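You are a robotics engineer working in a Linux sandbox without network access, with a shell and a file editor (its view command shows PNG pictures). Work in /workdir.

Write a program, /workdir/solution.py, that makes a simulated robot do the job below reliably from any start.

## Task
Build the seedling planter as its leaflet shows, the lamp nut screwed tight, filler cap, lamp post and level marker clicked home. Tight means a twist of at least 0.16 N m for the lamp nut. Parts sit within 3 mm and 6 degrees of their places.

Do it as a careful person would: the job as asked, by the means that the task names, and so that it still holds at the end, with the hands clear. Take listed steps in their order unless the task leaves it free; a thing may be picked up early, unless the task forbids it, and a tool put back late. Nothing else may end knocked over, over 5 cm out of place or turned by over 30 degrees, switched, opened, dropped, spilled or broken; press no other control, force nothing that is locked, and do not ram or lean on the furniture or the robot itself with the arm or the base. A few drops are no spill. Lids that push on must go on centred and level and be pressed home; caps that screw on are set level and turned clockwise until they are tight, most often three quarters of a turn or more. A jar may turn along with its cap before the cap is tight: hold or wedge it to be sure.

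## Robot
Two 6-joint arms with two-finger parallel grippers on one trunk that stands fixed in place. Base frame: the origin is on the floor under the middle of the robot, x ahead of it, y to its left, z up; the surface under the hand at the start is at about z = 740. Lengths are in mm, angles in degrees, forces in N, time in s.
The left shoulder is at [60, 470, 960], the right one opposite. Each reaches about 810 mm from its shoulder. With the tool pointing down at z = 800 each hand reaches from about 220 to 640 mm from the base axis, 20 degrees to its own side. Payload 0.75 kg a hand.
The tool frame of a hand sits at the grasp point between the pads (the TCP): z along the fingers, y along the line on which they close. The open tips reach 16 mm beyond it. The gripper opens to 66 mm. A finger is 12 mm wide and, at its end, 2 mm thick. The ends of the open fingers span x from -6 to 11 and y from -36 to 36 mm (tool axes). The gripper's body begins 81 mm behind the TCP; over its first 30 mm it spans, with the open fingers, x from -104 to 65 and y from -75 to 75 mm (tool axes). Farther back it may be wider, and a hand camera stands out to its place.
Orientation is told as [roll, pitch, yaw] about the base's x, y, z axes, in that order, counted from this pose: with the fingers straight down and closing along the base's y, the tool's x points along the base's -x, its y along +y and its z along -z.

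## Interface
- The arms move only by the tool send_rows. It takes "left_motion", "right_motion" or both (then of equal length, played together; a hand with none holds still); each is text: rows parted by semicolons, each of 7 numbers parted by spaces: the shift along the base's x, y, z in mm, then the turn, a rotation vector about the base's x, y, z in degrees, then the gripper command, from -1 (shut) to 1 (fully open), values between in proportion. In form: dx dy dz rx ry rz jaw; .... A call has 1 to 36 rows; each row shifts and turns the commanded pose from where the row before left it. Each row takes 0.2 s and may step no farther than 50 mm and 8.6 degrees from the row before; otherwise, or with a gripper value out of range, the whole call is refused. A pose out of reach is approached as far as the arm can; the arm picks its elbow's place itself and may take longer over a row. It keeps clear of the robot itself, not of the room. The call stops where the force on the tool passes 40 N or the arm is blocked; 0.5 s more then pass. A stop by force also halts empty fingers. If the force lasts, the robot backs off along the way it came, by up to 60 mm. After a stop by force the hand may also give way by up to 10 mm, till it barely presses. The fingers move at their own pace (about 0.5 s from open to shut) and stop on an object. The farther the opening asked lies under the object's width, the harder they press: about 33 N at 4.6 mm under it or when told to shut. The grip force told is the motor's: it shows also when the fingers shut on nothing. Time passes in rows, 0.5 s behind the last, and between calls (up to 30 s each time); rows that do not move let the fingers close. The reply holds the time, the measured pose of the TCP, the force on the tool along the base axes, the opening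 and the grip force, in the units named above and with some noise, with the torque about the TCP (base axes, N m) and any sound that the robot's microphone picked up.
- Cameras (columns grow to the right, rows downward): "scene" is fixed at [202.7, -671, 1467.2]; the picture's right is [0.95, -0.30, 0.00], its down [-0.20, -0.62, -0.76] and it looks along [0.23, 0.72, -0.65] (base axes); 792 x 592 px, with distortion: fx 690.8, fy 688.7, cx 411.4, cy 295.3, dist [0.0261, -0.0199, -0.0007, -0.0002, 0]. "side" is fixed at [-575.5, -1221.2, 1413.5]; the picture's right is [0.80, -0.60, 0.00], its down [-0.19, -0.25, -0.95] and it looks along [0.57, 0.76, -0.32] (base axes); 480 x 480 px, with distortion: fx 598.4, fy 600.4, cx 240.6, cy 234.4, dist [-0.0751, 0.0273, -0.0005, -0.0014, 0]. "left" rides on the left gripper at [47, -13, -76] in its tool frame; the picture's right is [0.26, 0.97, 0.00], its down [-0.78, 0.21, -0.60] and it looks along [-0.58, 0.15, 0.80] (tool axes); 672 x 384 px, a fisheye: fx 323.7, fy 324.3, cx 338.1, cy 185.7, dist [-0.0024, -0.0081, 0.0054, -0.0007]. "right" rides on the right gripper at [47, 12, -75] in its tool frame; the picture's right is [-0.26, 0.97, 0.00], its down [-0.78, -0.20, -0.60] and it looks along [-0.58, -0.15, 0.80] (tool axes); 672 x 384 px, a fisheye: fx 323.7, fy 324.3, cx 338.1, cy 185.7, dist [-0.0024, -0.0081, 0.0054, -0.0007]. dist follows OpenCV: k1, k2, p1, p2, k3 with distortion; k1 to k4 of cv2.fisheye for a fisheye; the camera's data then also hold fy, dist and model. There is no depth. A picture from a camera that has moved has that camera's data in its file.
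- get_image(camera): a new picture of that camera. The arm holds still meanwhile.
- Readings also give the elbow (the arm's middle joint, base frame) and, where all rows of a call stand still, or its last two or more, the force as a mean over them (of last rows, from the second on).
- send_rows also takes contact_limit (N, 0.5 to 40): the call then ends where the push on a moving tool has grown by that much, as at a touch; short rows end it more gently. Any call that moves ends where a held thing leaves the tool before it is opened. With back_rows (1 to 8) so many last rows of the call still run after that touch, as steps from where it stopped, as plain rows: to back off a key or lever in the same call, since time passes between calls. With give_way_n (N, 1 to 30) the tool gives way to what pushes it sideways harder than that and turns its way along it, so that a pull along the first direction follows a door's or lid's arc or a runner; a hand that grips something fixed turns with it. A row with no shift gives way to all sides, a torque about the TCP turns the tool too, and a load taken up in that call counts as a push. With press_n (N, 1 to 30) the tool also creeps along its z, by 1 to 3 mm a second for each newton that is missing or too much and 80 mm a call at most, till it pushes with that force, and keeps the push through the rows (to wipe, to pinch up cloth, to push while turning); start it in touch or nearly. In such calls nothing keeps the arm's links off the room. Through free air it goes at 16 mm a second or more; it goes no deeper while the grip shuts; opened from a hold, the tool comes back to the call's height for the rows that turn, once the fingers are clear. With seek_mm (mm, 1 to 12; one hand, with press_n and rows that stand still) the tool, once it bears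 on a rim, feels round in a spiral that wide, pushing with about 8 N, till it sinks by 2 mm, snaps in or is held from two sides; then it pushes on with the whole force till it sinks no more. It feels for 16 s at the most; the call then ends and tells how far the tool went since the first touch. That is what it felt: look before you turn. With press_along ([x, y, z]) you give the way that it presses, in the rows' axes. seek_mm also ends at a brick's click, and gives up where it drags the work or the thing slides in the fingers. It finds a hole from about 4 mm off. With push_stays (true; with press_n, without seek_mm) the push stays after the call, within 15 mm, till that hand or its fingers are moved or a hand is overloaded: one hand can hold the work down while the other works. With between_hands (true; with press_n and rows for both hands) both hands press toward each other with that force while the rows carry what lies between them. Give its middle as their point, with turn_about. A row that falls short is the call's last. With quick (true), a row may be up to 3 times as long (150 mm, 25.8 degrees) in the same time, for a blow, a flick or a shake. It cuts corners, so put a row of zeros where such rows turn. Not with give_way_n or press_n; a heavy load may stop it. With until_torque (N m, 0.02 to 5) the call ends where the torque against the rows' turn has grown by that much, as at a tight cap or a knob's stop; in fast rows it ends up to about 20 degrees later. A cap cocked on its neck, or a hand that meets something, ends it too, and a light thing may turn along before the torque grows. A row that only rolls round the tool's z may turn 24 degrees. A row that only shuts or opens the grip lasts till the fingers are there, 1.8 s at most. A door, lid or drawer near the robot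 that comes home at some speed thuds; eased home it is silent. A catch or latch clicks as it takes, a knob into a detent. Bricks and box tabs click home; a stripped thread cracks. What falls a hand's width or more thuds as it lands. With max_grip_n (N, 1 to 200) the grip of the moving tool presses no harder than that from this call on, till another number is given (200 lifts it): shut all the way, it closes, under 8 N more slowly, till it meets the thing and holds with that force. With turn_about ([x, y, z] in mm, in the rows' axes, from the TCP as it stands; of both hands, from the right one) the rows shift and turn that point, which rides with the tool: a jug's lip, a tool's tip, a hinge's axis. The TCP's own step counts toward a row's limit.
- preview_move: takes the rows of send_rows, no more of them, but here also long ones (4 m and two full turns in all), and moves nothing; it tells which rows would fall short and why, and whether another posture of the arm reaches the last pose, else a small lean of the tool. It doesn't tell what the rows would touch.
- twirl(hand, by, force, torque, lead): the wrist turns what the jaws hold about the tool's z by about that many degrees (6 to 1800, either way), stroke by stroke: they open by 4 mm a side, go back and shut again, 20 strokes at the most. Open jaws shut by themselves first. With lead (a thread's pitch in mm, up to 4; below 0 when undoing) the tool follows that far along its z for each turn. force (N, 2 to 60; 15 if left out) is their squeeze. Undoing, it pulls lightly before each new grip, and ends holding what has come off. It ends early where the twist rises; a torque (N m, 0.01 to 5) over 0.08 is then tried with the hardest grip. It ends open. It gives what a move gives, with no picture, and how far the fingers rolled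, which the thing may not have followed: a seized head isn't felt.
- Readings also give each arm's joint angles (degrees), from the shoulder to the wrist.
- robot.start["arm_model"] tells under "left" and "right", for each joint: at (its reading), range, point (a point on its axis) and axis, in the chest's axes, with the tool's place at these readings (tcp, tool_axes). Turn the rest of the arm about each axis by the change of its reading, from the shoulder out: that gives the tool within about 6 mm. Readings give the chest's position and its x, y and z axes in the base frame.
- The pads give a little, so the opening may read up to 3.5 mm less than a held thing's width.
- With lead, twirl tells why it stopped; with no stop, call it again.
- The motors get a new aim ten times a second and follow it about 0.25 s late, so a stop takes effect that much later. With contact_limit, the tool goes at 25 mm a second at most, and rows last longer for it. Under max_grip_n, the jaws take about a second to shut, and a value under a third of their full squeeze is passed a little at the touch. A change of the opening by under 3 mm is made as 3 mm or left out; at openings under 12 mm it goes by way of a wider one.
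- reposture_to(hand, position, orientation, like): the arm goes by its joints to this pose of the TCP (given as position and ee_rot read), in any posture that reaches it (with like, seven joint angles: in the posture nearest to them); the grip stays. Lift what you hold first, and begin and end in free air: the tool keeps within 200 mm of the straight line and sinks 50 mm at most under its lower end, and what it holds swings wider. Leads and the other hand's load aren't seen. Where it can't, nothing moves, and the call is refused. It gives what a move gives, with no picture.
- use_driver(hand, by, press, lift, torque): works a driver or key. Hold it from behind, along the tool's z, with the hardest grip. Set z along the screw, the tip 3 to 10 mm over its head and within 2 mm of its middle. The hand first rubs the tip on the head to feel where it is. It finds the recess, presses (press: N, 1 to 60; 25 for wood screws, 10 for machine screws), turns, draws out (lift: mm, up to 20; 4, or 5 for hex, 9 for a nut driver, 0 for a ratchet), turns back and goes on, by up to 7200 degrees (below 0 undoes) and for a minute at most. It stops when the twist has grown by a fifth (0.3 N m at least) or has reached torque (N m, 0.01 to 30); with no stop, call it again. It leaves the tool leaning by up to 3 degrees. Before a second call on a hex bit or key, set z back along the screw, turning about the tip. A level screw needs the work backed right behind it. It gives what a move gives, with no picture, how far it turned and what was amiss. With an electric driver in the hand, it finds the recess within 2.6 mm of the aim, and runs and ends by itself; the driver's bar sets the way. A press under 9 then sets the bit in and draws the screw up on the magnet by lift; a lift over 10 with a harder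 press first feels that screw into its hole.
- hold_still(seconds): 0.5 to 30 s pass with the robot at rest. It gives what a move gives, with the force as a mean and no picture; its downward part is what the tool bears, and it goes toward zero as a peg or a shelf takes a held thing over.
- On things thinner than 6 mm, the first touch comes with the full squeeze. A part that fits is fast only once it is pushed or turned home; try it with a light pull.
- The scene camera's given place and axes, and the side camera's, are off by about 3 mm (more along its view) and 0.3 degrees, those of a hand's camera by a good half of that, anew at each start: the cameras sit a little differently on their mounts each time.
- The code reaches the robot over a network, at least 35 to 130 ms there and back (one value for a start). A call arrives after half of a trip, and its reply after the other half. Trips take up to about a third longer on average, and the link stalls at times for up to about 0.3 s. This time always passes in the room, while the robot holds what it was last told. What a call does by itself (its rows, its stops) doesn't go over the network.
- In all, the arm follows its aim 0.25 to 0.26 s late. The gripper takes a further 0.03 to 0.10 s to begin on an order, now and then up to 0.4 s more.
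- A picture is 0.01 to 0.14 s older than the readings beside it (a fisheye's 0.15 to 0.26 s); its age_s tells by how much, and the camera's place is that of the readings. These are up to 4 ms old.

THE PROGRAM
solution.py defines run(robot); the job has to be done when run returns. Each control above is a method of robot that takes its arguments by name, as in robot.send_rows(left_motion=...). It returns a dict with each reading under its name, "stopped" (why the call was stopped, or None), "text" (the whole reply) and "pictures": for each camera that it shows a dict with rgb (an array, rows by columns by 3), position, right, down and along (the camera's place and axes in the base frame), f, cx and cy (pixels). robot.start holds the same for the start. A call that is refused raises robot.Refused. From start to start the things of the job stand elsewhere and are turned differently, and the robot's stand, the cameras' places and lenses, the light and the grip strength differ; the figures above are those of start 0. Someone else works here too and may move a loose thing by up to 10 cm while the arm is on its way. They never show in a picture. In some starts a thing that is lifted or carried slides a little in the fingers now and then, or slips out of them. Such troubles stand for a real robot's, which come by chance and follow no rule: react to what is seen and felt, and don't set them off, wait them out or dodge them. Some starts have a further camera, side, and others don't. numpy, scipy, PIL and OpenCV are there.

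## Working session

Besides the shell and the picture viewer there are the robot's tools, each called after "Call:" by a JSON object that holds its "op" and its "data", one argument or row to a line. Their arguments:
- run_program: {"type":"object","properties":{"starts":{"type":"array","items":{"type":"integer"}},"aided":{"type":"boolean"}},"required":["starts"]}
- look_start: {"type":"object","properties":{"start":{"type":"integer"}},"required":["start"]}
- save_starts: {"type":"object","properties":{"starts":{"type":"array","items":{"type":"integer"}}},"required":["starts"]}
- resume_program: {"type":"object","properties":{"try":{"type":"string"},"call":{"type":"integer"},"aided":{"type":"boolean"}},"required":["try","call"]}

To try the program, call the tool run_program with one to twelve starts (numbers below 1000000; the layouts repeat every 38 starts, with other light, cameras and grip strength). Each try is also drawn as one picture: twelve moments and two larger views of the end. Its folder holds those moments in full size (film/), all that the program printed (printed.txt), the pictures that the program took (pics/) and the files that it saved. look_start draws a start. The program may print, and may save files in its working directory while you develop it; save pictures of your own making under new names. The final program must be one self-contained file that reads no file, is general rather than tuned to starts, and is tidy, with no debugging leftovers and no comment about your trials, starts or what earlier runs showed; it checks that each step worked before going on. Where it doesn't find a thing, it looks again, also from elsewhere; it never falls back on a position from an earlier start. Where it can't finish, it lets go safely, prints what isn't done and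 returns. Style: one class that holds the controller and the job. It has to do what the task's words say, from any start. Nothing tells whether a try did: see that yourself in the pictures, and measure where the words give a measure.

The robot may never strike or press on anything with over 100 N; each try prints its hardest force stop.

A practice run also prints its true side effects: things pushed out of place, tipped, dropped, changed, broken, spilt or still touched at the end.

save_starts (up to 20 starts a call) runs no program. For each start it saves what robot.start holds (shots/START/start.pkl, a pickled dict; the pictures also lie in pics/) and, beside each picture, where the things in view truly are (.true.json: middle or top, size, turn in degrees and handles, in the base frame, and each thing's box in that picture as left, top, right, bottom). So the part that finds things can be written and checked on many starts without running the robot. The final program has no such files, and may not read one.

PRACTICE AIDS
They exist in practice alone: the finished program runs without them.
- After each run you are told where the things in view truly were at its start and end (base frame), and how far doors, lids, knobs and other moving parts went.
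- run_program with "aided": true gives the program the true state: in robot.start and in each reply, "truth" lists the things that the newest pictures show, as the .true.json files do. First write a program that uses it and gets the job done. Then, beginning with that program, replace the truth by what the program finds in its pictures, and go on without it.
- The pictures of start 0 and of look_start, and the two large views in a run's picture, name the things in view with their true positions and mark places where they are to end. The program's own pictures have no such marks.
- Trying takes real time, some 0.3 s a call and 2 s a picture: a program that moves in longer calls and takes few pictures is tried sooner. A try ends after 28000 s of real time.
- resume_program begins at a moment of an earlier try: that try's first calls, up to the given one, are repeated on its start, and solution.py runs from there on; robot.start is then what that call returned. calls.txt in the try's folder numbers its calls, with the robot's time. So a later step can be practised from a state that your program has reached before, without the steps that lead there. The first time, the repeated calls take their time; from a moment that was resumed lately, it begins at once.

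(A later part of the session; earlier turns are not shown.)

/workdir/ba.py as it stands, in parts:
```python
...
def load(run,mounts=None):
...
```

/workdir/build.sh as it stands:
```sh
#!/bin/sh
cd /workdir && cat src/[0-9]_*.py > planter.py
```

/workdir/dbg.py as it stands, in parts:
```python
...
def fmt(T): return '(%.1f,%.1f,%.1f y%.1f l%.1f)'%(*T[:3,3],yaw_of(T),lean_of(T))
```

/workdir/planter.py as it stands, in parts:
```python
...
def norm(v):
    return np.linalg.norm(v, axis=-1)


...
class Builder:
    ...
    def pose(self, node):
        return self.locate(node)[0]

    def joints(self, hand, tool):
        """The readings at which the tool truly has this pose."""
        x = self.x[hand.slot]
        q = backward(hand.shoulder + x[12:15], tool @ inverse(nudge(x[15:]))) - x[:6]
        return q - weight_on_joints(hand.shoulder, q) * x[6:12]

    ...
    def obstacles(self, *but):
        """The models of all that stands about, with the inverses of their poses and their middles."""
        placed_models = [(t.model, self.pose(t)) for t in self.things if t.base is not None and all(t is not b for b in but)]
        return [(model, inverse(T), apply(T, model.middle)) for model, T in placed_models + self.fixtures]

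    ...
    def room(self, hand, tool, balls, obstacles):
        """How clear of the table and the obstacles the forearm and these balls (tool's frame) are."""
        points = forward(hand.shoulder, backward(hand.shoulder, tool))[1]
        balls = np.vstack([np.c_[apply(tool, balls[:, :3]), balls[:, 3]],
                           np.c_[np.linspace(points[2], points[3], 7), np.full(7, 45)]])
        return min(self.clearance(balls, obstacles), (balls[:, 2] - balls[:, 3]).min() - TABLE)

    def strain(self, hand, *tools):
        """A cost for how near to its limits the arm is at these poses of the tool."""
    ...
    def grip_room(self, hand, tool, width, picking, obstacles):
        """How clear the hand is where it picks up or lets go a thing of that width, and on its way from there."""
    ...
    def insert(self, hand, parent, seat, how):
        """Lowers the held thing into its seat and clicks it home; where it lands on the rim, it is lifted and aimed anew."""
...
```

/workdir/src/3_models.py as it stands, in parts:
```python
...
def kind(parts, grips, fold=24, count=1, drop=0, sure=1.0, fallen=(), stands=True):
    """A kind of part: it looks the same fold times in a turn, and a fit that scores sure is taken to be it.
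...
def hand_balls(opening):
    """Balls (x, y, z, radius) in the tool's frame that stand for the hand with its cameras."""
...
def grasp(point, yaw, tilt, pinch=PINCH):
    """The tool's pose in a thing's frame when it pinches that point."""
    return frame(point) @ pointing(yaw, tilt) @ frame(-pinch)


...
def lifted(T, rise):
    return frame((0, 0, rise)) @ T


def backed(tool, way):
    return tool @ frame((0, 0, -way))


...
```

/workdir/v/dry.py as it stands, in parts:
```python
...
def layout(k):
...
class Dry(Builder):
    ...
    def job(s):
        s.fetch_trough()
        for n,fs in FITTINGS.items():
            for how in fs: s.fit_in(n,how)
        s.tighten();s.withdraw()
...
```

```bash
cd /workdir && cat src/6_*.py
```

```text
    # ------------------------------------------------------------ handling

    def find(self, thing, first=None):
        """Looks for a thing where it last was, and then all over the table."""
        sights = []
        last = [] if thing.base is None else [(self.pose(thing)[:2, 3], far) for far in (250, 300, 330)]
        kin = [self.pose(t)[:2, 3] for t in self.all(thing.name) if t.base is not None] or [WORKPLACE[:2, 3]]
        for spot, far in last + [(spot, 280) for spot in SEARCH_SPOTS[norm(SEARCH_SPOTS - np.mean(kin, 0)).argsort()]]:
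            hand = min(self.hands, key=lambda h: norm(h.shoulder[:2] - spot) - 80 * h.out)
            hand, first = first or hand, None
            hand.opening = 66
            sights.append(self.view(hand, np.r_[spot, TABLE + 20], far, [s for s in sights[-2:] if s is not None]))
            if sights[-1] is not None and self.look(hand, thing):
                return
        raise Trouble('the %s is not to be found' % thing.name)

    def pick(self, thing, way):
        """Grips a thing by a planned way, aiming anew from just above it."""
        hand, planned, rest = way.hand, self.pose(thing), thing.rest
        hand.opening = 66
        self.travel(hand, backed(planned @ way.grasp, HOVER))
        for _ in range(3):
            if not self.look(hand, thing):
                self.lose(thing)
                raise Trouble('the %s is not where it was' % thing.name)
            shift = difference(planned, self.pose(thing))
            if norm(shift[:3]) > 20 or norm(shift[3:]) > 15 * DEGREE or thing.rest is not rest:
                raise Trouble('the %s has been moved' % thing.name)
            above = backed(self.pose(thing) @ way.grasp, HOVER)
            if norm(difference(self.pose(hand), above)[:2]) < 6:
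                break
            self.glide(hand, above)
        tool = self.pose(thing) @ way.grasp
        hand.opening = min(way.width + PICK_SPARE, 66)
        self.glide(hand, backed(tool, 22))
        self.glide(hand, backed(tool, 3), 8)
        self.settle(hand, tool, PINCH, 0.9)
        base = inverse(self.pose(hand)) @ self.pose(thing)
        self.grip(hand, 0)
        if abs(hand.gap - way.width + 1.5) > 4:
            self.let_go(hand, way.width + PICK_SPARE)
            self.loosen(thing, [5, 5, 0, 0, 0, 0])
            raise Trouble('the %s was missed' % thing.name)
        base[1, 3] -= apply(base @ way.grasp, PINCH)[1]
        self.put(thing, hand, base, [1, 0.5, 1, 0.8, 1, 1.2])
        hand.held = thing

    def take(self, thing, way):
        """Grips a thing, lifts it clear, and sees how it sits in the fingers."""
        hand, in_holder = way.hand, thing.name == 'post' and thing.model is not BARE_POST
        rise = 45 if thing.parent else 34 if in_holder else 22
        self.pick(thing, way)
        if in_holder:
            thing.model = BARE_POST
            self.fixtures.append((EMPTY_HOLDER, self.pose(thing)))
        self.note_load(hand, thing.model.size / 200)
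        self.glide(hand, lifted(self.pose(hand), rise), free=False)
        self.look(hand, thing)

    def let_go(self, hand, opening):
        """Opens the fingers and draws them back."""
        hand.held = None
        self.note_load(hand, 0)
        self.grip(hand, min(opening, 66))
        self.glide(hand, backed(self.pose(hand), 45), 14, free=False)

    def tool_for(self, hand, parent, seat, rise):
        """The tool's pose that holds its thing at a seat in the parent's frame, but higher by rise."""
        held = hand.held
        return self.pose(parent) @ lifted(seat, rise) @ inverse(held.base @ nudge(self.x[held.slot]))

    def miss(self, thing, parent, seat):
        """Where a thing is from its seat."""
        return difference(self.pose(parent) @ seat, self.pose(thing))

    def set_down(self, hand, seat, spin):
        """Sets the held thing down at a free seat on the table."""
        thing = hand.held
        self.travel(hand, self.tool_for(hand, None, seat @ spin, 20))
        self.look(hand, thing)
        self.glide(hand, self.tool_for(hand, None, seat @ spin, -1.5), 7, free=False)
        self.put_on_table(thing, self.pose(thing), thing.kind.parked @ spin, 2, 3)
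        self.let_go(hand, hand.gap + PICK_SPARE)

    def park(self, thing, kept_clear, onward=None):
        """Moves a thing to a free seat, if need be one from which it is easily taken to its onward fitting."""
        start = self.pose(thing)
        least = self.plan(thing, start, start, SETTING_DOWN).cost
        for seat in itertools.islice(self.free_seats(thing, kept_clear), 60 * (least < np.inf)):
            if onward is None or self.plan(thing, seat, self.goal(onward), onward).cost < EASY:
                way = self.plan(thing, start, seat, SETTING_DOWN)
                if way.cost < least + 3:
                    self.take(thing, way)
                    self.set_down(way.hand, seat, way.spin)
                    return True
        return False

    def free_hand(self, hand):
        """Sets down what a hand holds."""
        thing = hand.held
        if thing.name == 'trough':
            self.put_on_table(thing, self.pose(thing), STANDING, 8, 5)
            return self.let_go(hand, 30)
        obstacles, options = self.obstacles(thing), []
        for seat in itertools.islice(self.free_seats(thing), 24):
            for angle in range(0, 360, max(360 // thing.kind.fold, 30)):
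                tool = self.tool_for(hand, None, seat @ upright(0, 0, 0, angle), 0)
                options.append((self.strain(hand, tool, lifted(tool, 40)) + awkwardness(tool) + len(options) / 200,
                                tool, seat, upright(0, 0, 0, angle)))
        for cost, tool, seat, spin in sorted(options, key=lambda option: option[0]):
            if cost < np.inf and self.grip_room(hand, tool, hand.gap, True, obstacles) > 2:
                return self.set_down(hand, seat, spin)
        raise Trouble('no place to set the %s down' % thing.name)

    # ------------------------------------------------------------ the trough

    def survey(self):
        """Finds the cameras' mounts and the parts."""
        for hand in self.hands:
            hand.mount = fit_mount(self.photograph(hand), hand.mount, hand.gap)
            self.look(hand)
        for hand, spots in zip(self.hands[::-1], SURVEY[::-1]):
            for spot in spots:
                if self.view(hand, np.r_[spot, TABLE + 20]) is not None:
                    self.look(hand)

    def find_all(self):
        """Seeks the parts not yet seen, and the leaflet, which stands behind the trough and is to be kept clear of."""
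        for thing in self.things:
            if not thing.known:
                self.find(thing)
        leaflet, behind = self.new_thing('leaflet', LEAFLET), self.pose(self.the('trough'))[:3, 3] + [140, 0, 0]
        self.put(leaflet, None, frame(behind) @ LEAFLET_SLOPE, [25, 35, 1, 0.2, 1, 3], LEAFLET_SLOPE)
        hand, sights = self.hands[0], []
        while len(sights) < 3 and not leaflet.seen:
            sights.append(self.view(hand, behind, 330, [s for s in sights if s is not None]))
            self.look(hand, leaflet)
            leaflet.known = True
        self.fixtures.append((leaflet.model, self.pose(leaflet)))
        self.floor = 0

    def trough_route(self, start, point):
        """The roomiest way to tow a point of the trough to where it lies at the workplace."""
        trough = self.the('trough')
        large = self.obstacles(*[t for t in self.things if t.name not in ('deck', 'head')])
        P = trough.model.P[trough.model.P[:, 2] > 55][::3] * [1, 1, 0.2]
        first, last = apply(start, point)[:2], apply(WORKPLACE, point)[:2]
        share, routes = np.linspace(0, 1, int(norm(last - first) / 12) + 3)[1:, None], []
        for bow in (0, -0.06, 0.06, -0.12, 0.12, -0.18, 0.18):
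            aside = 4 * bow * share * (1 - share) * (last - first)[::-1] * [-1, 1]
            route = towed(start, point, first + share * (last - first) + aside)
            room = np.array([self.clearance(np.c_[apply(T, P), np.zeros(len(P))], large) for T in route])
            routes.append((np.minimum(room - 14, 0).sum() - abs(bow), route))
        return max(routes, key=lambda entry: entry[0])[1]

    def clear_way(self, route):
        """Sets aside the small parts that the trough would meet on a route."""
        corridor = [(self.the('trough').model, inverse(T), T[:3, 3]) for T in route]
        for thing in self.things:
            foot = np.r_[self.pose(thing)[:2, 3], TABLE + 3, thing.model.hi[0]]
            if thing.model.size < 60 and self.clearance(foot[None], corridor) < 18:
                if not thing.known:
                    self.find(thing)
                    raise Trouble('the %s has been moved' % thing.name)
                self.park(thing, corridor)

    def tow(self, point, yaws, width):
        """Pinches the trough's wall at a point and draws that to its place; the wrist follows the trough's swing."""
        trough, best = self.the('trough'), Bag(cost=np.inf)
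        route, obstacles = self.trough_route(self.pose(trough), point), self.obstacles(trough)
        for hand, yaw, tilt in itertools.product(self.hands, yaws, TILTS[:7]):
            grip = grasp(point, yaw, tilt)
            tools = [backed(route[0] @ grip, HOVER)] + [T @ grip for T in route[::4] + route[-1:]]
            cost = self.strain(hand, *tools) + (tilt / 25) ** 2
            if cost < best.cost and min(self.room(hand, tool, hand_balls(25), obstacles) for tool in tools) > 8:
                best = Bag(cost=cost, hand=hand, grasp=grip, width=width)
        if best.cost == np.inf:
            raise Trouble('no way to tow the trough')
        hand = best.hand
        self.pick(trough, best)
        tools = [self.tool_for(hand, None, T, 0) for T in route]
        self.drive(hand, paced(hand.shoulder, np.array([self.joints(hand, tool) for tool in tools]), 25), free=False)
        self.drive(hand, [2 * self.joints(hand, tools[-1]) - hand.q], free=False)
        self.put_on_table(trough, self.pose(trough), STANDING, 8, 5)
        self.let_go(hand, 30)
        self.find(trough, hand)

    def fetch_trough(self):
        """Tows the trough, end by end, to where both arms reach all of it."""
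        trough = self.the('trough')
        for _ in range(6):
            if not trough.known:
                self.find(trough)
            route, due = [self.pose(trough)], []
            for grip in trough.kind.grips:
                if norm(apply(route[-1], grip[0]) - apply(WORKPLACE, grip[0])) > 12:
                    route += self.trough_route(route[-1], grip[0])
                    due.append(grip)
            if not due:
                return
            self.clear_way(route)
            self.tow(*due[0])

    # ------------------------------------------------------------ fitting parts

    def goal(self, how):
        return self.pose(self.the(how.parent)) @ how.seat

    def guides(self, parent):
        """A parent, and the large parts that are fitted to it and so show where it is."""
        return [parent] + [t for t in self.things if t.parent is parent and t.done and t.model.size > 100]

    def aim_held(self, hand, parent):
        """Looks at the held thing, which may have slid in the fingers, and at what it is to go into."""
        self.look(hand, hand.held, *self.guides(parent))
        if not any(guide.seen for guide in self.guides(parent)):
            raise Trouble('the %s is not seen' % parent.name)

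    def bear(self, hand, stages):
        """Moves the held thing through stages of (true pose, force at its foot, rows); the joints' give makes the force."""
        held, path, q = hand.held, [], hand.q
        in_tool = held.base @ nudge(self.x[held.slot])
        for pose, force, rows in stages:
            goal = self.joints(hand, pose @ inverse(in_tool))
            tool, points, axes = forward(hand.shoulder, goal)
            goal = goal + COMPLIANCE * torques(points, axes, (tool @ in_tool)[:3, 3], force)
            path += list(np.linspace(q, goal, rows + 1)[1:])
            q = goal
        return self.drive(hand, path, free=False)

    def lead_in(self, hand, parent, seat, how, attempt):
        """Starts the held thing in its seat. If it is to lean, one side dips in first and feels its way to the wall.

        Each attempt takes another side; a thing that goes in level is then aimed a little toward that side.
        """
        thing, foot = hand.held, hand.held.model.lo[2] * UP
        balls, obstacles = hand_balls(hand.gap), self.obstacles(thing)
        slack = -np.sign(how.reach) * how.slack if how.lean else 1.3 * (attempt > 0)

        def leaning(side, shift, rise, share=1.0):
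            tipped = frame(shift * side + rise * UP + foot, turn(share * how.lean * np.cross(UP, side))) @ frame(-foot)
            return seat @ frame(how.entry * UP) @ tipped

        def cost(side):
            tool = self.tool_for(hand, parent, leaning(side, slack, 0), 0)
            return self.strain(hand, tool) + max(6 - self.room(hand, tool, balls, obstacles), 0)

        sides = sorted(((cost(side), side) for side in np.c_[unit(QUADRANTS), np.zeros(4)]), key=lambda entry: entry[0])
        if sides[0][0] > 14:
            raise Trouble('the %s sits badly in the fingers' % thing.name)
        sides = [side for rating, side in sides if rating < sides[0][0] + 4]
        side = sides[attempt % len(sides)]
        above = self.tool_for(hand, parent, leaning(side, slack, abs(how.reach) * how.lean + 4), 0)
        self.glide(hand, above, 8)
        self.settle(hand, above, apply(inverse(self.pose(hand)) @ self.pose(thing), foot), 0.9)
        place = self.pose(parent)
        toward = np.sign(how.reach) * (place @ seat)[:3, :3] @ side
        stages = [(leaning(side, slack, 0), -2 * UP, 3), (leaning(side, 0, 0), 3 * toward - 2 * UP, 4),
                  (leaning(side, 0, -2, 0.6), 2 * toward - 2 * UP, 2), (leaning(side, 0, -4, 0), -2 * UP, 3)]
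        if not how.lean:
            stages = [(leaning(side, slack, -5), -1.5 * UP, 4)]
        self.bear(hand, [(place @ pose, force, rows) for pose, force, rows in stages])

    def push(self, hand, force):
        """Presses the held thing straight down, harder and harder up to about that force, until it snaps in."""
        pose = self.pose(hand.held)
        for share in np.linspace(0.2, 1, 6):
            if self.snaps or not self.bear(hand, [(pose, -share * force * UP, 1)]):
                break
        self.bear(hand, [(self.pose(hand.held), 0 * UP, 1)])

    def insert(self, hand, parent, seat, how):
        """Lowers the held thing into its seat and clicks it home; where it lands on the rim, it is lifted and aimed anew."""
        thing = hand.held
        self.snaps = 0
        for attempt in range(5):
            self.travel(hand, self.tool_for(hand, parent, seat, how.entry + 14))
            self.aim_held(hand, parent)
            self.lead_in(hand, parent, seat, how, attempt)
            self.look(hand, thing, *self.guides(parent))
            miss = self.miss(thing, parent, seat)
            if not self.snaps and (miss[2] > how.entry - 2 or norm(miss[3:5]) > 6 * DEGREE):
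                continue
            if not self.snaps:
                self.bear(hand, [(self.pose(parent) @ lifted(seat, thing.kind.drop), -1.5 * UP * (not thing.kind.drop), 4)])
            if how.force:
                self.push(hand, how.force)
            if self.snaps if how.force else self.miss(thing, parent, seat)[2] < thing.kind.drop + max(how.entry / 2.5, 7):
                return
        raise Trouble('the %s does not go in' % thing.name)

    def check_seat(self, hand, thing, how):
        """Sees that a thing sits in its seat; if in doubt, from another side too."""
        parent, sights = thing.parent, [self.pose(hand)[:3, 2]]
        for again in (True, False):
            self.look(hand, thing, *self.guides(parent))
            miss = self.miss(thing, parent, how.seat)
            if how.force or thing.seen and norm(miss[:3]) < 3 and norm(miss[3:5]) < 5 * DEGREE:
                return
            if again:
                hand.opening = 66
                self.view(hand, apply(self.pose(thing), thing.model.middle), 170, sights)
        if not thing.seen:
            self.lose(thing)
        raise Trouble('the %s does not sit in its place' % thing.name)

    def make_handy(self, thing, how):
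        """Brings a thing nearer, or else sets aside the neighbour that keeps the hand from it. Returns whether either went."""
        if self.park(thing, [], how):
            return True
        start = self.pose(thing)
        around = [(shape(rod('black', 90, (0, 50))), inverse(upright(*start[:2, 3])), start[:3, 3])]
        loose = [t for t in self.things if t is not thing and t.known and not t.parent and t.name != 'trough']
        return any(self.plan(thing, start, start, SETTING_DOWN, other).cost < np.inf
                   and self.park(other, around, FITTINGS[other.name][0] if other.name == 'post' else None)
                   for other in sorted(loose, key=lambda t: norm(self.pose(t)[:3, 3] - start[:3, 3]))[:3])

    def choose(self, name, how):
        """The loose part of that name that is best taken to its seat next, and the way to do it."""
        for moves in range(4):
            loose, options = [t for t in self.all(name) if not t.done], []
            for thing in [self.the('trough')] + loose:
                if not thing.known:
                    self.find(thing)
            loose.sort(key=lambda t: min(norm(h.shoulder - self.pose(t)[:3, 3]) for h in self.hands))
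            for thing in [t for t in loose if t.parent] or loose:
                options.append((thing, self.plan(thing, self.pose(thing), self.goal(how), how)))
                if options[-1][1].cost < EASY:
                    return options[-1]
            thing, way = min(options, key=lambda option: option[1].cost)
            if moves == 3 or way.cost < EASY + 3 * moves or not self.make_handy(thing, how):
                break
        if way.cost == np.inf:
            raise Trouble('no way to carry the %s' % name)
        return thing, way

    def fit_in(self, name, how):
        """Takes a part from where it is to its seat."""
        thing, way = self.choose(name, how)
        hand, parent = way.hand, self.the(how.parent)
        self.take(thing, way)
        self.insert(hand, parent, how.seat @ way.spin, how)
        if name == 'nut':
            self.roll(hand, -STROKE)
            self.wind(hand)
        self.put(thing, parent, how.seat, [0.8, 0.8, 0.8, 1.2, 1.2, 1.2 * (thing.kind.fold < 24)])
        self.let_go(hand, way.width + PLACE_SPARE)
        self.check_seat(hand, thing, how)
        thing.done = True

    def wind(self, hand):
        """Turns the gripped nut clockwise through one stroke, and in small steps once it resists. Returns whether it is tight."""
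        twists = [0, 0]
        while hand.q[5] < STROKE - 12 * DEGREE and len(twists) < 40:
            if max(twists[-2:]) < 0.12:
                self.roll(hand, STROKE - 8 * DEGREE, until_torque=0.08)
            self.roll(hand, hand.q[5] + 8 * DEGREE)
            twists.append(hand.twist)
            if np.mean(twists[-2:]) > TIGHT:
                return True
        return False

    def tighten(self):
        """Screws the lamp nut down, stroke by stroke, until it is tight on the lamp head."""
        nut, head = self.the('nut'), self.the('head')

        def centred(hand):
            tool = frame(apply(self.pose(nut), 20.5 * UP), self.pose(nut.parent)[:3, :3]) @ pointing(0, 0)
            return tool @ frame(R=turn((0, 0, hand.q[5] - self.joints(hand, tool)[5])))

        hand = min(self.hands, key=lambda hand: self.strain(hand, centred(hand)))
        hand.opening = 46
        self.travel(hand, backed(centred(hand), 25))
        for _ in range(11):
            self.roll(hand, -STROKE)
            self.put(nut, nut.parent, frame(self.miss(nut, nut.parent, STANDING)[2] * UP), [0.4, 0.4, 1.5, 0.5, 0.5, 0])
            if not self.look(hand, nut, head) and not nut.seen:
                raise Trouble('the nut is not seen on the post')
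            self.settle(hand, centred(hand), PINCH, 0.8)
            self.grip(hand, 0)
            tight = hand.gap > 24 and self.wind(hand)
            self.grip(hand, 46)
            if tight:
                self.let_go(hand, 46)
                self.loosen(head, [0.3, 0.3, 0.3, 2, 2, 2])
                self.loosen(nut, [0, 0, 1.5, 0, 0, 0])
                self.look(hand, nut, head)
                if self.miss(nut, head, frame(head.model.hi[2] * UP))[2] > 3:
                    raise Trouble('the nut binds above the lamp head')
                return
        raise Trouble('the nut does not get tight')

    # ------------------------------------------------------------ the job

    def insist(self, step, *arguments):
        """Does a step; after a trouble the hands are freed, and it is tried again."""
        for tries_left in range(5, -1, -1):
            try:
                for hand in self.hands:
                    if hand.held:
                        self.free_hand(hand)
                return step(*arguments)
            except Trouble as trouble:
                print('Trouble: %s.' % trouble)
                if not tries_left:
                    raise

    def withdraw(self):
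        """Lets go of all, and takes the hands clear."""
        for hand in sorted(self.hands, key=lambda hand: not hand.out):
            try:
                self.insist(self.rest, hand)
            except Trouble:
                print('The %s hand could not be taken clear.' % hand.name)

    def build(self):
        steps = [('look over the table', self.survey), ('find the parts', self.find_all), ('fetch the trough', self.fetch_trough),
                 *[('fit the ' + name, self.fit_in, name, how) for name, fittings in FITTINGS.items() for how in fittings],
                 ('tighten the nut', self.tighten)]
        try:
            while steps:
                self.insist(*steps[0][1:])
                del steps[0]
            print('The planter is built.')
        except Trouble:
            print('Not done: %s.' % ', '.join(step[0] for step in steps))
        self.withdraw()


def run(robot):
    Builder(robot).build()
```

View /workdir/start0/pics/000_scene.png

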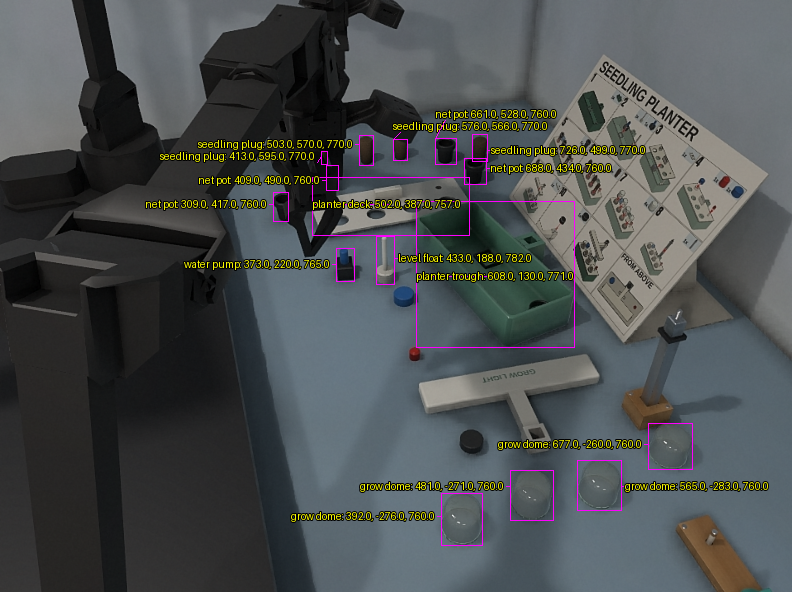

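```bash
cd /workdir && ./build.sh && cat dbg.py && time OMP_NUM_THREADS=1 python v/dry.py -v 3
```

```text
"""debug helpers: overlay of fits"""
import planter
from planter import *
np.set_printoptions(precision=2,suppress=True,linewidth=200)
def overlay(pic,fits,scale=1.5,gamma=.75,text=''):
    im=cv2.resize((255*(np.clip(pic.rgb[:,:,::-1]-3,0,255)/255.)**gamma).astype(np.uint8),None,fx=scale,fy=scale,interpolation=cv2.INTER_CUBIC)
    for name,f,ok in fits:
        e=f.edges
        for u,b in zip((e.uv+.5)*scale-.5,e.border):
            im[int(np.clip(round(u[1]),0,im.shape[0]-1)),int(np.clip(round(u[0]),0,im.shape[1]-1))]=((0,255,0) if b else (0,255,255)) if ok else (0,0,255)
        c=e.uv.mean(0)*scale;cv2.putText(im,'%s %.2f %.2f'%(name[:4],f.support,f.contrast),(int(c[0])-30,int(e.uv[:,1].max()*scale)+10),0,.36,(255,255,0) if ok else (0,0,255),1)
    cv2.putText(im,text,(5,15),0,.5,(0,255,255),1)
    return im
def fmt(T): return '(%.1f,%.1f,%.1f y%.1f l%.1f)'%(*T[:3,3],yaw_of(T),lean_of(T))
PICK pump (443.0,155.0,740.0 y-123.0 l0.0) left cost 1.6 tilt 20 [-40.  35.  11.   6.  22. -13.]
   drop (262.0,160.0,740.0 y57.0 l0.0) [-53.  36.  10.  -8.  61. 164.]
PICK float (413.0,79.0,740.0 y0.0 l0.0) left cost 0.0 tilt 0 [-48.  48. -21.   0.  61.  -3.]
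   drop (302.0,220.0,740.0 y0.0 l0.0) [-46.  21.  30.   0.  37.  -1.]
PICK cap (435.9,6.5,740.0 y0.0 l0.0) left cost 0.3 tilt -10 [-53.  58. -36.   7.  58. 139.]
   drop (262.0,-100.0,740.0 y-90.0 l0.0) [ -68.   60.  -40.   -7.   60. -140.]
PICK marker (409.3,-45.3,740.0 y0.0 l0.0) right cost 0.0 tilt 0 [ 51.  55. -31.  -0.  63.   6.]
   drop (302.0,-160.0,740.0 y0.0 l0.0) [52. 30. 19.  0. 38.  7.]
PICK trough (545.9,48.4,740.0 y-88.0 l0.0) right cost 0.2 tilt -10 [  40.   58.  -45.   -7.   66. -140.]
   drop (384.7,76.2,740.0 y-157.1 l0.0) [ 72.  54. -37.  -7.  78. -39.]
PICK trough (384.7,76.2,740.0 y-157.1 l0.0) left cost 0.2 tilt 10 [-40.  39.  -6.  11.  51. -69.]
   drop (392.7,18.7,740.0 y-179.3 l0.0) [-44.  56. -39.   8.  64. -47.]
PICK pump (262.0,160.0,740.0 y57.0 l0.0) left cost 2.0 tilt -20 [-53.  37.   8.  -7.  62. -16.]
   drop (438.0,-9.0,746.0 y-179.3 l0.0) [ -47.   55.  -30.  -17.   49. -129.]
PICK float (302.0,220.0,740.0 y0.0 l0.0) left cost 0.0 tilt 0 [ -45.   20.   31.    0.   36. -120.]
   drop (288.1,-12.6,746.0 y-179.3 l0.0) [ -64.   47.  -22.   -0.   62. -140.]
PICK deck (526.0,291.0,740.0 y3.0 l0.0) left cost 0.4 tilt -10 [-17.  49. -21.  -4.  68. -19.]
   drop (392.7,18.7,796.0 y-179.3 l0.0) [-58.  50. -33.   9.  66. 118.]
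PICK marker (302.0,-160.0,740.0 y0.0 l0.0) right cost 0.0 tilt 0 [52. 30. 20. -0. 37. 52.]
   drop (288.1,-12.6,822.5 y-179.3 l0.0) [ 63.  39. -17.  -0.  66.  62.]
PICK cap (262.0,-100.0,740.0 y-90.0 l0.0) right cost 0.7 tilt -20 [51. 36. 12. 27. 46. 62.]
   drop (498.0,-10.1,807.0 y-179.3 l0.0) [ 43.  55. -41.  12.  57. 142.]
PICK pot (397.0,400.0,740.0 y0.0 l0.0) left cost 0.0 tilt 0 [-11.  20.  31.   0.  36. -56.]
   drop (287.4,39.4,774.5 y-179.3 l0.0) [ -62.   35.   -7.    0.   59. -107.]
PICK pot (516.0,432.0,740.0 y0.0 l0.0) left cost 0.0 tilt 0 [ -4.  35.   2.   0.  50. -64.]
   drop (357.4,40.2,774.5 y-179.3 l0.0) [ -55.   42.  -19.    0.   65. -116.]
PICK pot (602.0,398.0,740.0 y0.0 l0.0) left cost 0.0 tilt 0 [ -7.  51. -29.   0.  65. -67.]
   drop (427.4,41.1,774.5 y-179.3 l0.0) [ -49.   52.  -38.   -0.   74. -110.]
3 t=359 pics=56 cpu=12 pumL2/20P floL0/0P capL0/-10P marR0/0P troR0/-10 troL0/10 pumL2/-20 floL0/0 decL0/-10 marR0/0 capR1/-20 potL0/0 potL0/0 potL0/0 
   FAIL Traceback (most recent call last):
  File "/workdir/v/dry.py", line 58, in one
    try: b.job()
         ~~~~~^^
  File "/workdir/v/dry.py", line 54, in job
    for how in fs: s.fit_in(n,how)
                   ~~~~~~~~^^^^^^^
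  File "/workdir/planter.py", line 1571, in fit_in
    thing, way = self.choose(name, how)
                 ~~~~~~~~~~~^^^^^^^^^^^
  File "/workdir/planter.py", line 1566, in choose
    raise Trouble('no way to carry the %s' % name)
planter.Trouble: no way to carry the pot

real	0m12.476s
user	0m12.136s
sys	0m0.046s
```

```bash
cd /workdir && cat > v/t20.py <<'E'
import sys;sys.path.insert(0,'/workdir');sys.path.insert(0,'/workdir/v')
from dry import *
for k in range(38):
    P=layout(k)
    def d(T): return min(norm(T[:2,3]-[60,s]) for s in(470,-470))
    print(k,' | '.join('%s '%n+' '.join('(%d,%d)%s'%(*T[:2,3],'*%d'%d(T) if d(T)>660 else '') for T in P[n]) for n in('pot','plug','dome')))
E
python v/t20.py; cat v/far.py
```

```text
0 pot (309,417) (409,490) (688,434) (661,528) | plug (413,595) (503,570) (576,566) (726,499)*666 | dome (392,-276) (481,-271) (565,-283) (677,-260)
1 pot (342,301) (489,405) (596,399) (777,364)*724 | plug (372,385) (528,489) (607,509) (694,472) | dome (338,-269) (416,-371) (567,-377) (752,-351)*702
2 pot (393,399) (518,410) (589,403) (653,400) | plug (436,474) (491,463) (572,503) (729,496)*669 | dome (338,-238) (404,-387) (504,-415) (715,-360)*664
3 pot (397,400) (516,432) (602,398) (784,348)*734 | plug (339,442) (419,470) (594,469) (532,511) | dome (443,-327) (431,-400) (565,-410) (743,-279)*709
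4 pot (417,401) (527,411) (594,418) (672,412) | plug (358,463) (458,459) (538,490) (758,469)*698 | dome (422,-381) (505,-398) (593,-384) (694,-364)
5 pot (436,421) (526,391) (599,411) (676,411) | plug (341,434) (445,499) (552,491) (735,463)*675 | dome (348,-330) (493,-335) (573,-380) (650,-392)
6 pot (411,438) (511,400) (599,408) (667,413) | plug (320,361) (473,457) (721,486)*661 (740,395)*684 | dome (446,-390) (523,-398) (604,-365) (761,-328)*715
7 pot (324,300) (507,404) (580,405) (684,422) | plug (339,425) (385,479) (523,477) (756,347)*706 | dome (447,-369) (521,-413) (543,-335) (749,-388)*693
8 pot (409,395) (496,408) (586,444) (665,394) | plug (371,487) (471,506) (579,507) (777,376)*723 | dome (343,-246) (425,-372) (571,-397) (734,-357)*683
9 pot (303,339) (402,419) (524,419) (734,363)*682 | plug (442,516) (523,492) (601,480) (789,445)*729 | dome (354,-363) (484,-409) (603,-373) (761,-356)*710
10 pot (329,352) (490,417) (553,420) (723,278)*690 | plug (435,499) (505,499) (582,480) (759,376)*705 | dome (355,-348) (504,-377) (597,-401) (688,-366)
11 pot (412,417) (503,388) (601,387) (662,446) | plug (325,400) (442,506) (520,460) (600,467) | dome (313,-252) (622,-302) (566,-386) (790,-374)*736
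12 pot (310,310) (511,400) (583,428) (776,362)*724 | plug (428,501) (508,463) (589,510) (759,484)*699 | dome (369,-353) (476,-402) (563,-391) (748,-385)*693
13 pot (360,318) (459,435) (532,433) (767,307)*725 | plug (564,537) (378,417) (594,481) (654,487) | dome (424,-377) (522,-385) (603,-371) (697,-401)
14 pot (359,378) (515,404) (595,384) (757,275)*723 | plug (327,463) (433,462) (703,341) (649,488) | dome (434,-342) (510,-372) (587,-411) (740,-382)*685
15 pot (373,410) (501,404) (678,290) (670,407) | plug (390,489) (507,465) (584,510) (773,405)*715 | dome (424,-368) (521,-398) (610,-362) (777,-300)*736
16 pot (396,399) (507,416) (584,411) (744,356)*693 | plug (300,466) (437,502) (552,523) (711,470) | dome (347,-379) (471,-391) (588,-380) (693,-380)
17 pot (392,431) (501,391) (563,394) (694,398) | plug (316,359) (523,503) (455,498) (783,349)*733 | dome (352,-300) (478,-408) (580,-399) (760,-247)*734
18 pot (409,435) (491,417) (585,432) (682,406) | plug (329,433) (509,488) (589,504) (739,395)*683 | dome (436,-373) (521,-383) (610,-373) (726,-236)*705
19 pot (327,390) (516,387) (588,408) (693,436) | plug (448,513) (520,503) (596,510) (755,361)*703 | dome (321,-284) (414,-363) (570,-410) (741,-374)*687
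20 pot (422,419) (507,449) (600,422) (687,420) | plug (313,348) (530,513) (594,486) (709,501) | dome (452,-419) (481,-355) (605,-396) (751,-340)*703
21 pot (329,370) (481,399) (577,418) (736,382)*681 | plug (353,482) (513,478) (599,477) (678,478) | dome (382,-352) (491,-366) (581,-380) (667,-391)
22 pot (339,273) (442,404) (549,411) (764,334)*717 | plug (471,526) (515,467) (603,496) (703,455) | dome (352,-371) (448,-374) (572,-348) (762,-386)*707
23 pot (391,340) (498,401) (598,432) (696,405) | plug (314,392) (411,459) (553,520) (795,470)*735 | dome (425,-419) (526,-398) (603,-356) (741,-300)*701
24 pot (424,340) (489,421) (573,445) (675,408) | plug (319,363) (425,499) (489,482) (791,386)*735 | dome (405,-396) (514,-397) (610,-355) (774,-298)*734
25 pot (343,330) (455,408) (567,395) (656,405) | plug (327,470) (465,467) (534,481) (620,474) | dome (304,-288) (448,-375) (595,-382) (673,-396)
26 pot (428,428) (509,434) (587,382) (732,351)*682 | plug (339,387) (499,506) (596,457) (676,512) | dome (306,-230) (523,-387) (604,-388) (778,-311)*735
27 pot (423,442) (503,414) (578,440) (773,356)*722 | plug (334,349) (499,489) (582,517) (775,447)*715 | dome (317,-360) (513,-368) (566,-299) (759,-306)*717
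28 pot (382,401) (507,398) (581,400) (777,395)*720 | plug (322,357) (522,465) (575,467) (736,479)*676 | dome (324,-352) (486,-409) (693,-242)*672 (649,-382)
29 pot (422,427) (513,422) (581,397) (722,296)*684 | plug (359,408) (436,488) (515,496) (594,482) | dome (444,-420) (521,-385) (607,-375) (786,-361)*734
30 pot (436,451) (521,397) (603,399) (782,301)*741 | plug (341,418) (503,481) (571,455) (734,364)*682 | dome (371,-398) (443,-383) (547,-392) (732,-383)*677
31 pot (409,423) (487,394) (550,398) (770,348)*720 | plug (343,402) (505,454) (535,507) (797,462)*737 | dome (448,-361) (518,-393) (594,-387) (767,-266)*735
32 pot (423,415) (523,411) (595,410) (744,352)*694 | plug (543,532) (466,490) (601,497) (748,453)*688 | dome (392,-388) (474,-406) (581,-384) (678,-361)
33 pot (351,379) (469,439) (580,405) (727,401)*670 | plug (394,485) (535,518) (589,481) (725,466)*665 | dome (370,-355) (518,-362) (584,-404) (752,-261)*722
34 pot (410,417) (527,412) (597,441) (695,440) | plug (328,444) (533,480) (607,513) (666,495) | dome (327,-373) (447,-378) (545,-361) (743,-326)*698
35 pot (405,402) (507,410) (587,400) (650,410) | plug (298,359) (425,460) (564,458) (761,419)*702 | dome (408,-382) (504,-394) (607,-383) (747,-268)*716
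36 pot (301,346) (480,413) (564,410) (659,405) | plug (379,482) (434,487) (717,490) (543,472) | dome (324,-360) (519,-410) (606,-388) (716,-397)*660
37 pot (389,407) (530,410) (597,447) (720,304)*680 | plug (407,489) (469,462) (609,519) (726,462)*666 | dome (354,-282) (440,-398) (539,-402) (639,-378)
import sys;sys.path.insert(0,'/workdir')
from v.dry import *
for k in range(38):
    b=Dry(k,0);out=[]
    for name in ('pot','plug','dome'):
        t=max(b.all(name),key=lambda t:min(norm((h.shoulder-b.pose(t)[:3,3])[:2]) for h in b.hands))
        h=min(b.hands,key=lambda h:norm((h.shoulder-b.pose(t)[:3,3])[:2]));T=b.pose(t);d=(T[:3,3]-h.shoulder)[:2]
        yaw=math.degrees(math.atan2(d[1],d[0]))-yaw_of(T);res=[]
        obs=b.obstacles(t,*b.all(name));point,_,w=t.kind.grips[0]
        for tilt in (30,38,45,52,60,68):
            tool=T@grasp(point,yaw,tilt);balls=hand_balls(min(w+18,66));balls[:,3]-=6*(balls[:,2]>0)
            res.append('%.0f/%.0f'%(backward(h.shoulder,tool)[2]/DEGREE,b.room(h,tool,balls,obs)))
        if norm(d)>690: out.append('%s(%.0f,%.0f) d%.0f %s'%(name,*T[:2,3],norm(d),' '.join(res)))
    print(k,' | '.join(out))
```

```bash
cd /workdir && OMP_NUM_THREADS=1 python v/far.py; python - <<'E'
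import pickle
s=pickle.load(open('/workdir/shots/3/start.pkl','rb'))
print(s['arm_model']['left'])
E
```

```text
0 
1 pot(777,364) d725 -79/28 -61/30 -45/30 -36/26 -29/13 -25/3 | dome(752,-351) d702 -63/-9 -43/-11 -33/-10 -26/-8 -20/-8 -17/-10
2 
3 pot(784,348) d734 -79/20 -79/23 -52/25 -41/25 -33/12 -29/1 | dome(743,-279) d709 -79/-45 -47/-29 -36/-17 -29/-10 -23/-9 -20/-8
4 plug(758,469) d698 -58/30 -40/30 -30/21 -23/15 -18/7 -14/-1
5 
6 dome(761,-328) d715 -79/-10 -52/-11 -39/-12 -32/-13 -26/-8 -22/-10
7 plug(756,347) d707 -72/10 -45/16 -34/21 -27/16 -21/7 -17/-1 | dome(749,-388) d694 -54/11 -38/11 -29/12 -22/12 -17/7 -14/-8
8 plug(777,376) d723 -79/30 -59/24 -44/12 -34/-1 -28/-12 -24/-12
9 plug(789,445) d729 -79/30 -67/30 -48/26 -38/21 -31/17 -26/11 | dome(761,-356) d710 -79/-14 -48/-10 -37/-13 -29/-15 -23/-8 -20/-11
10 pot(723,278) d690 -51/30 -36/30 -27/30 -20/24 -15/9 -12/-5 | plug(759,376) d705 -68/30 -44/30 -34/30 -26/30 -20/21 -17/11
11 dome(790,-374) d736 -79/18 -79/9 -54/4 -43/3 -35/3 -31/-8
12 pot(776,362) d724 -79/30 -60/30 -44/30 -35/24 -29/9 -25/-5 | plug(759,484) d699 -59/30 -41/30 -31/30 -24/30 -18/26 -15/11 | dome(748,-385) d693 -54/8 -38/8 -29/9 -22/11 -17/7 -14/-8
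13 pot(767,307) d725 -79/6 -62/8 -45/11 -36/13 -29/9 -25/-5
14 pot(757,275) d724 -79/23 -60/16 -44/9 -35/1 -28/-8 -25/-13
15 plug(773,405) d716 -79/30 -52/24 -39/12 -31/-1 -25/-8 -21/-11 | dome(777,-300) d737 -79/-27 -79/-28 -54/-24 -43/-22 -35/-18 -31/-22
16 pot(744,356) d693 -54/30 -37/30 -28/30 -22/25 -16/12 -13/2
17 plug(783,349) d733 -79/30 -79/24 -50/12 -40/-1 -32/-13 -28/-11 | dome(760,-247) d735 -79/-25 -79/-32 -53/-27 -42/-22 -34/-13 -30/-21
18 dome(726,-236) d706 -70/-13 -45/-15 -35/-14 -27/-8 -22/-5 -19/-10
19 plug(755,361) d703 -65/30 -43/29 -33/23 -25/16 -20/7 -16/-2
20 dome(751,-340) d703 -65/-9 -43/-13 -33/-14 -26/-6 -21/-7 -18/-10
21 
22 pot(764,334) d717 -79/30 -53/30 -40/30 -32/24 -25/9 -22/-5 | dome(762,-386) d707 -73/11 -46/11 -35/11 -28/11 -22/7 -19/-8
23 plug(795,470) d735 -79/30 -79/30 -52/25 -41/19 -33/17 -29/11 | dome(741,-300) d702 -63/-32 -43/-20 -33/-16 -26/-16 -20/-17 -17/-8
24 plug(791,386) d736 -79/30 -79/24 -53/12 -41/-1 -34/-12 -29/-9 | dome(774,-298) d734 -79/-29 -79/-29 -52/-26 -42/-22 -34/-15 -30/-22
25 
26 dome(778,-311) d735 -79/-19 -79/-18 -53/-15 -42/-12 -35/-12 -31/-14
27 pot(773,356) d722 -79/13 -58/17 -43/22 -34/26 -28/12 -24/2 | plug(775,447) d715 -79/30 -52/30 -39/30 -31/30 -25/26 -21/11 | dome(759,-306) d718 -79/-28 -54/-22 -41/-17 -33/-13 -27/-14 -23/-10
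28 pot(777,395) d721 -79/21 -57/16 -42/12 -34/10 -27/7 -23/5
29 dome(786,-361) d734 -79/12 -79/2 -52/-6 -41/-8 -34/-9 -30/-9
30 pot(782,301) d741 -79/18 -79/11 -58/5 -45/-1 -37/-8 -32/-11
31 pot(770,348) d720 -79/24 -56/30 -42/30 -33/24 -27/9 -23/-5 | plug(797,462) d737 -79/30 -79/30 -54/30 -42/30 -34/26 -30/11 | dome(767,-266) d736 -79/-41 -79/-42 -54/-41 -42/-30 -35/-20 -31/-21
32 pot(744,352) d694 -54/30 -38/30 -29/30 -22/30 -17/20 -13/5
33 dome(752,-261) d723 -79/-37 -59/-37 -44/-27 -35/-16 -29/-19 -25/-19
34 dome(743,-326) d698 -58/-13 -40/-11 -31/-10 -24/-8 -19/-9 -16/-9
35 plug(761,419) d703 -64/30 -43/24 -33/12 -25/-1 -20/-12 -16/-10 | dome(747,-268) d716 -79/-40 -53/-34 -40/-21 -32/-14 -26/-16 -23/-13
36 
37 
{'at': [59.63, 8.55, 0.0, 77.06, 0.0, 95.01, 59.57], 'range': [[-175.0, 175.0], [-104.0, 70.0], [0.0, 0.0], [2.0, 178.0], [-175.0, 175.0], [-105.0, 126.0], [-175.0, 175.0]], 'point': [[60.0, 470.0, -48.0], [60.0, 470.0, 0.0], [60.0, 470.0, 0.0], [112.3, 380.7, 287.8], [213.1, 208.6, 303.1], [263.5, 122.6, 310.7], [263.0, 123.6, 206.0]], 'axis': [[0.0, 0.0, -1.0], [0.8628, 0.5055, 0.0], [0.0, 0.0, 0.0], [0.8628, 0.5055, 0.0], [-0.5041, 0.8603, -0.0764], [0.8628, 0.5055, 0.0], [0.0055, -0.0094, 0.9999]], 'slides': [False, False, False, False, False, False, False], 'tcp': [262.5, 124.5, 111.0], 'tool_axes': [[-1.0, 0.0003, 0.0047], [0.0003, 1.0, 0.0094], [-0.0047, 0.0094, -0.9999]]}
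```

```bash
cd /workdir && cat > v/t21.py <<'E'
import sys;sys.path.insert(0,'/workdir');sys.path.insert(0,'/workdir/v')
from dry import *
k=int(sys.argv[1]);name=sys.argv[2]
b=Dry(k,0)
try: b.job()
except Trouble as e: print(e)
t=[t for t in b.all(name) if not t.done][-1];T=b.pose(t);print(fmt(T))
obs=b.obstacles(t);point,yaws,w=t.kind.grips[0]
for h in b.hands:
  for tilt in SETTING_DOWN.tilts:
    for yaw in range(0,360,5):
        tool=T@grasp(point,yaw,tilt)
        s=b.strain(h,tool)
        if s<np.inf: print(h.name,tilt,yaw,'%.1f %.1f %.1f'%(s,b.strain(h,backed(tool,HOVER)),b.strain(h,lifted(tool,40))),(b.joints(h,tool)/DEGREE).round(),'room %.0f'%b.grip_room(h,tool,w,True,obs),'%.0f'%b.room(h,tool,hand_balls(58),obs))
E
OMP_NUM_THREADS=1 python v/t21.py 3 pot
```

```text
no way to carry the pot
(784.0,348.0,740.0 y0.0 l0.0)
left 52 0 2.0 inf 1.1 [-12.  66. -42.  33.  16. -39.] room 22 22
left 52 340 2.0 inf 1.0 [ -7.  66. -43. -35.  16.  41.] room 30 30
left 52 345 2.3 inf 1.3 [ -8.  65. -41. -21.  13.  25.] room 29 29
left 52 355 2.3 inf 1.3 [-11.  65. -41.  18.  12. -21.] room 24 24
left -52 160 2.2 inf 1.2 [  -7.   65.  -40.  -38.   15. -135.] room 18 19
left -52 180 2.2 inf 1.3 [-12.  65. -40.  37.  14. 137.] room 19 19
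left 58 5 2.9 3.0 1.9 [-14.  66. -39.  69.  15. -79.] room 19 19
left 58 335 2.8 2.8 1.8 [ -5.  66. -39. -69.  16.  79.] room 23 23
left -58 155 2.9 3.0 2.0 [ -5.  66. -37. -74.  15. -96.] room -6 3
left -58 185 3.1 3.2 2.1 [-14.  66. -37.  74.  14.  96.] room 3 3
```

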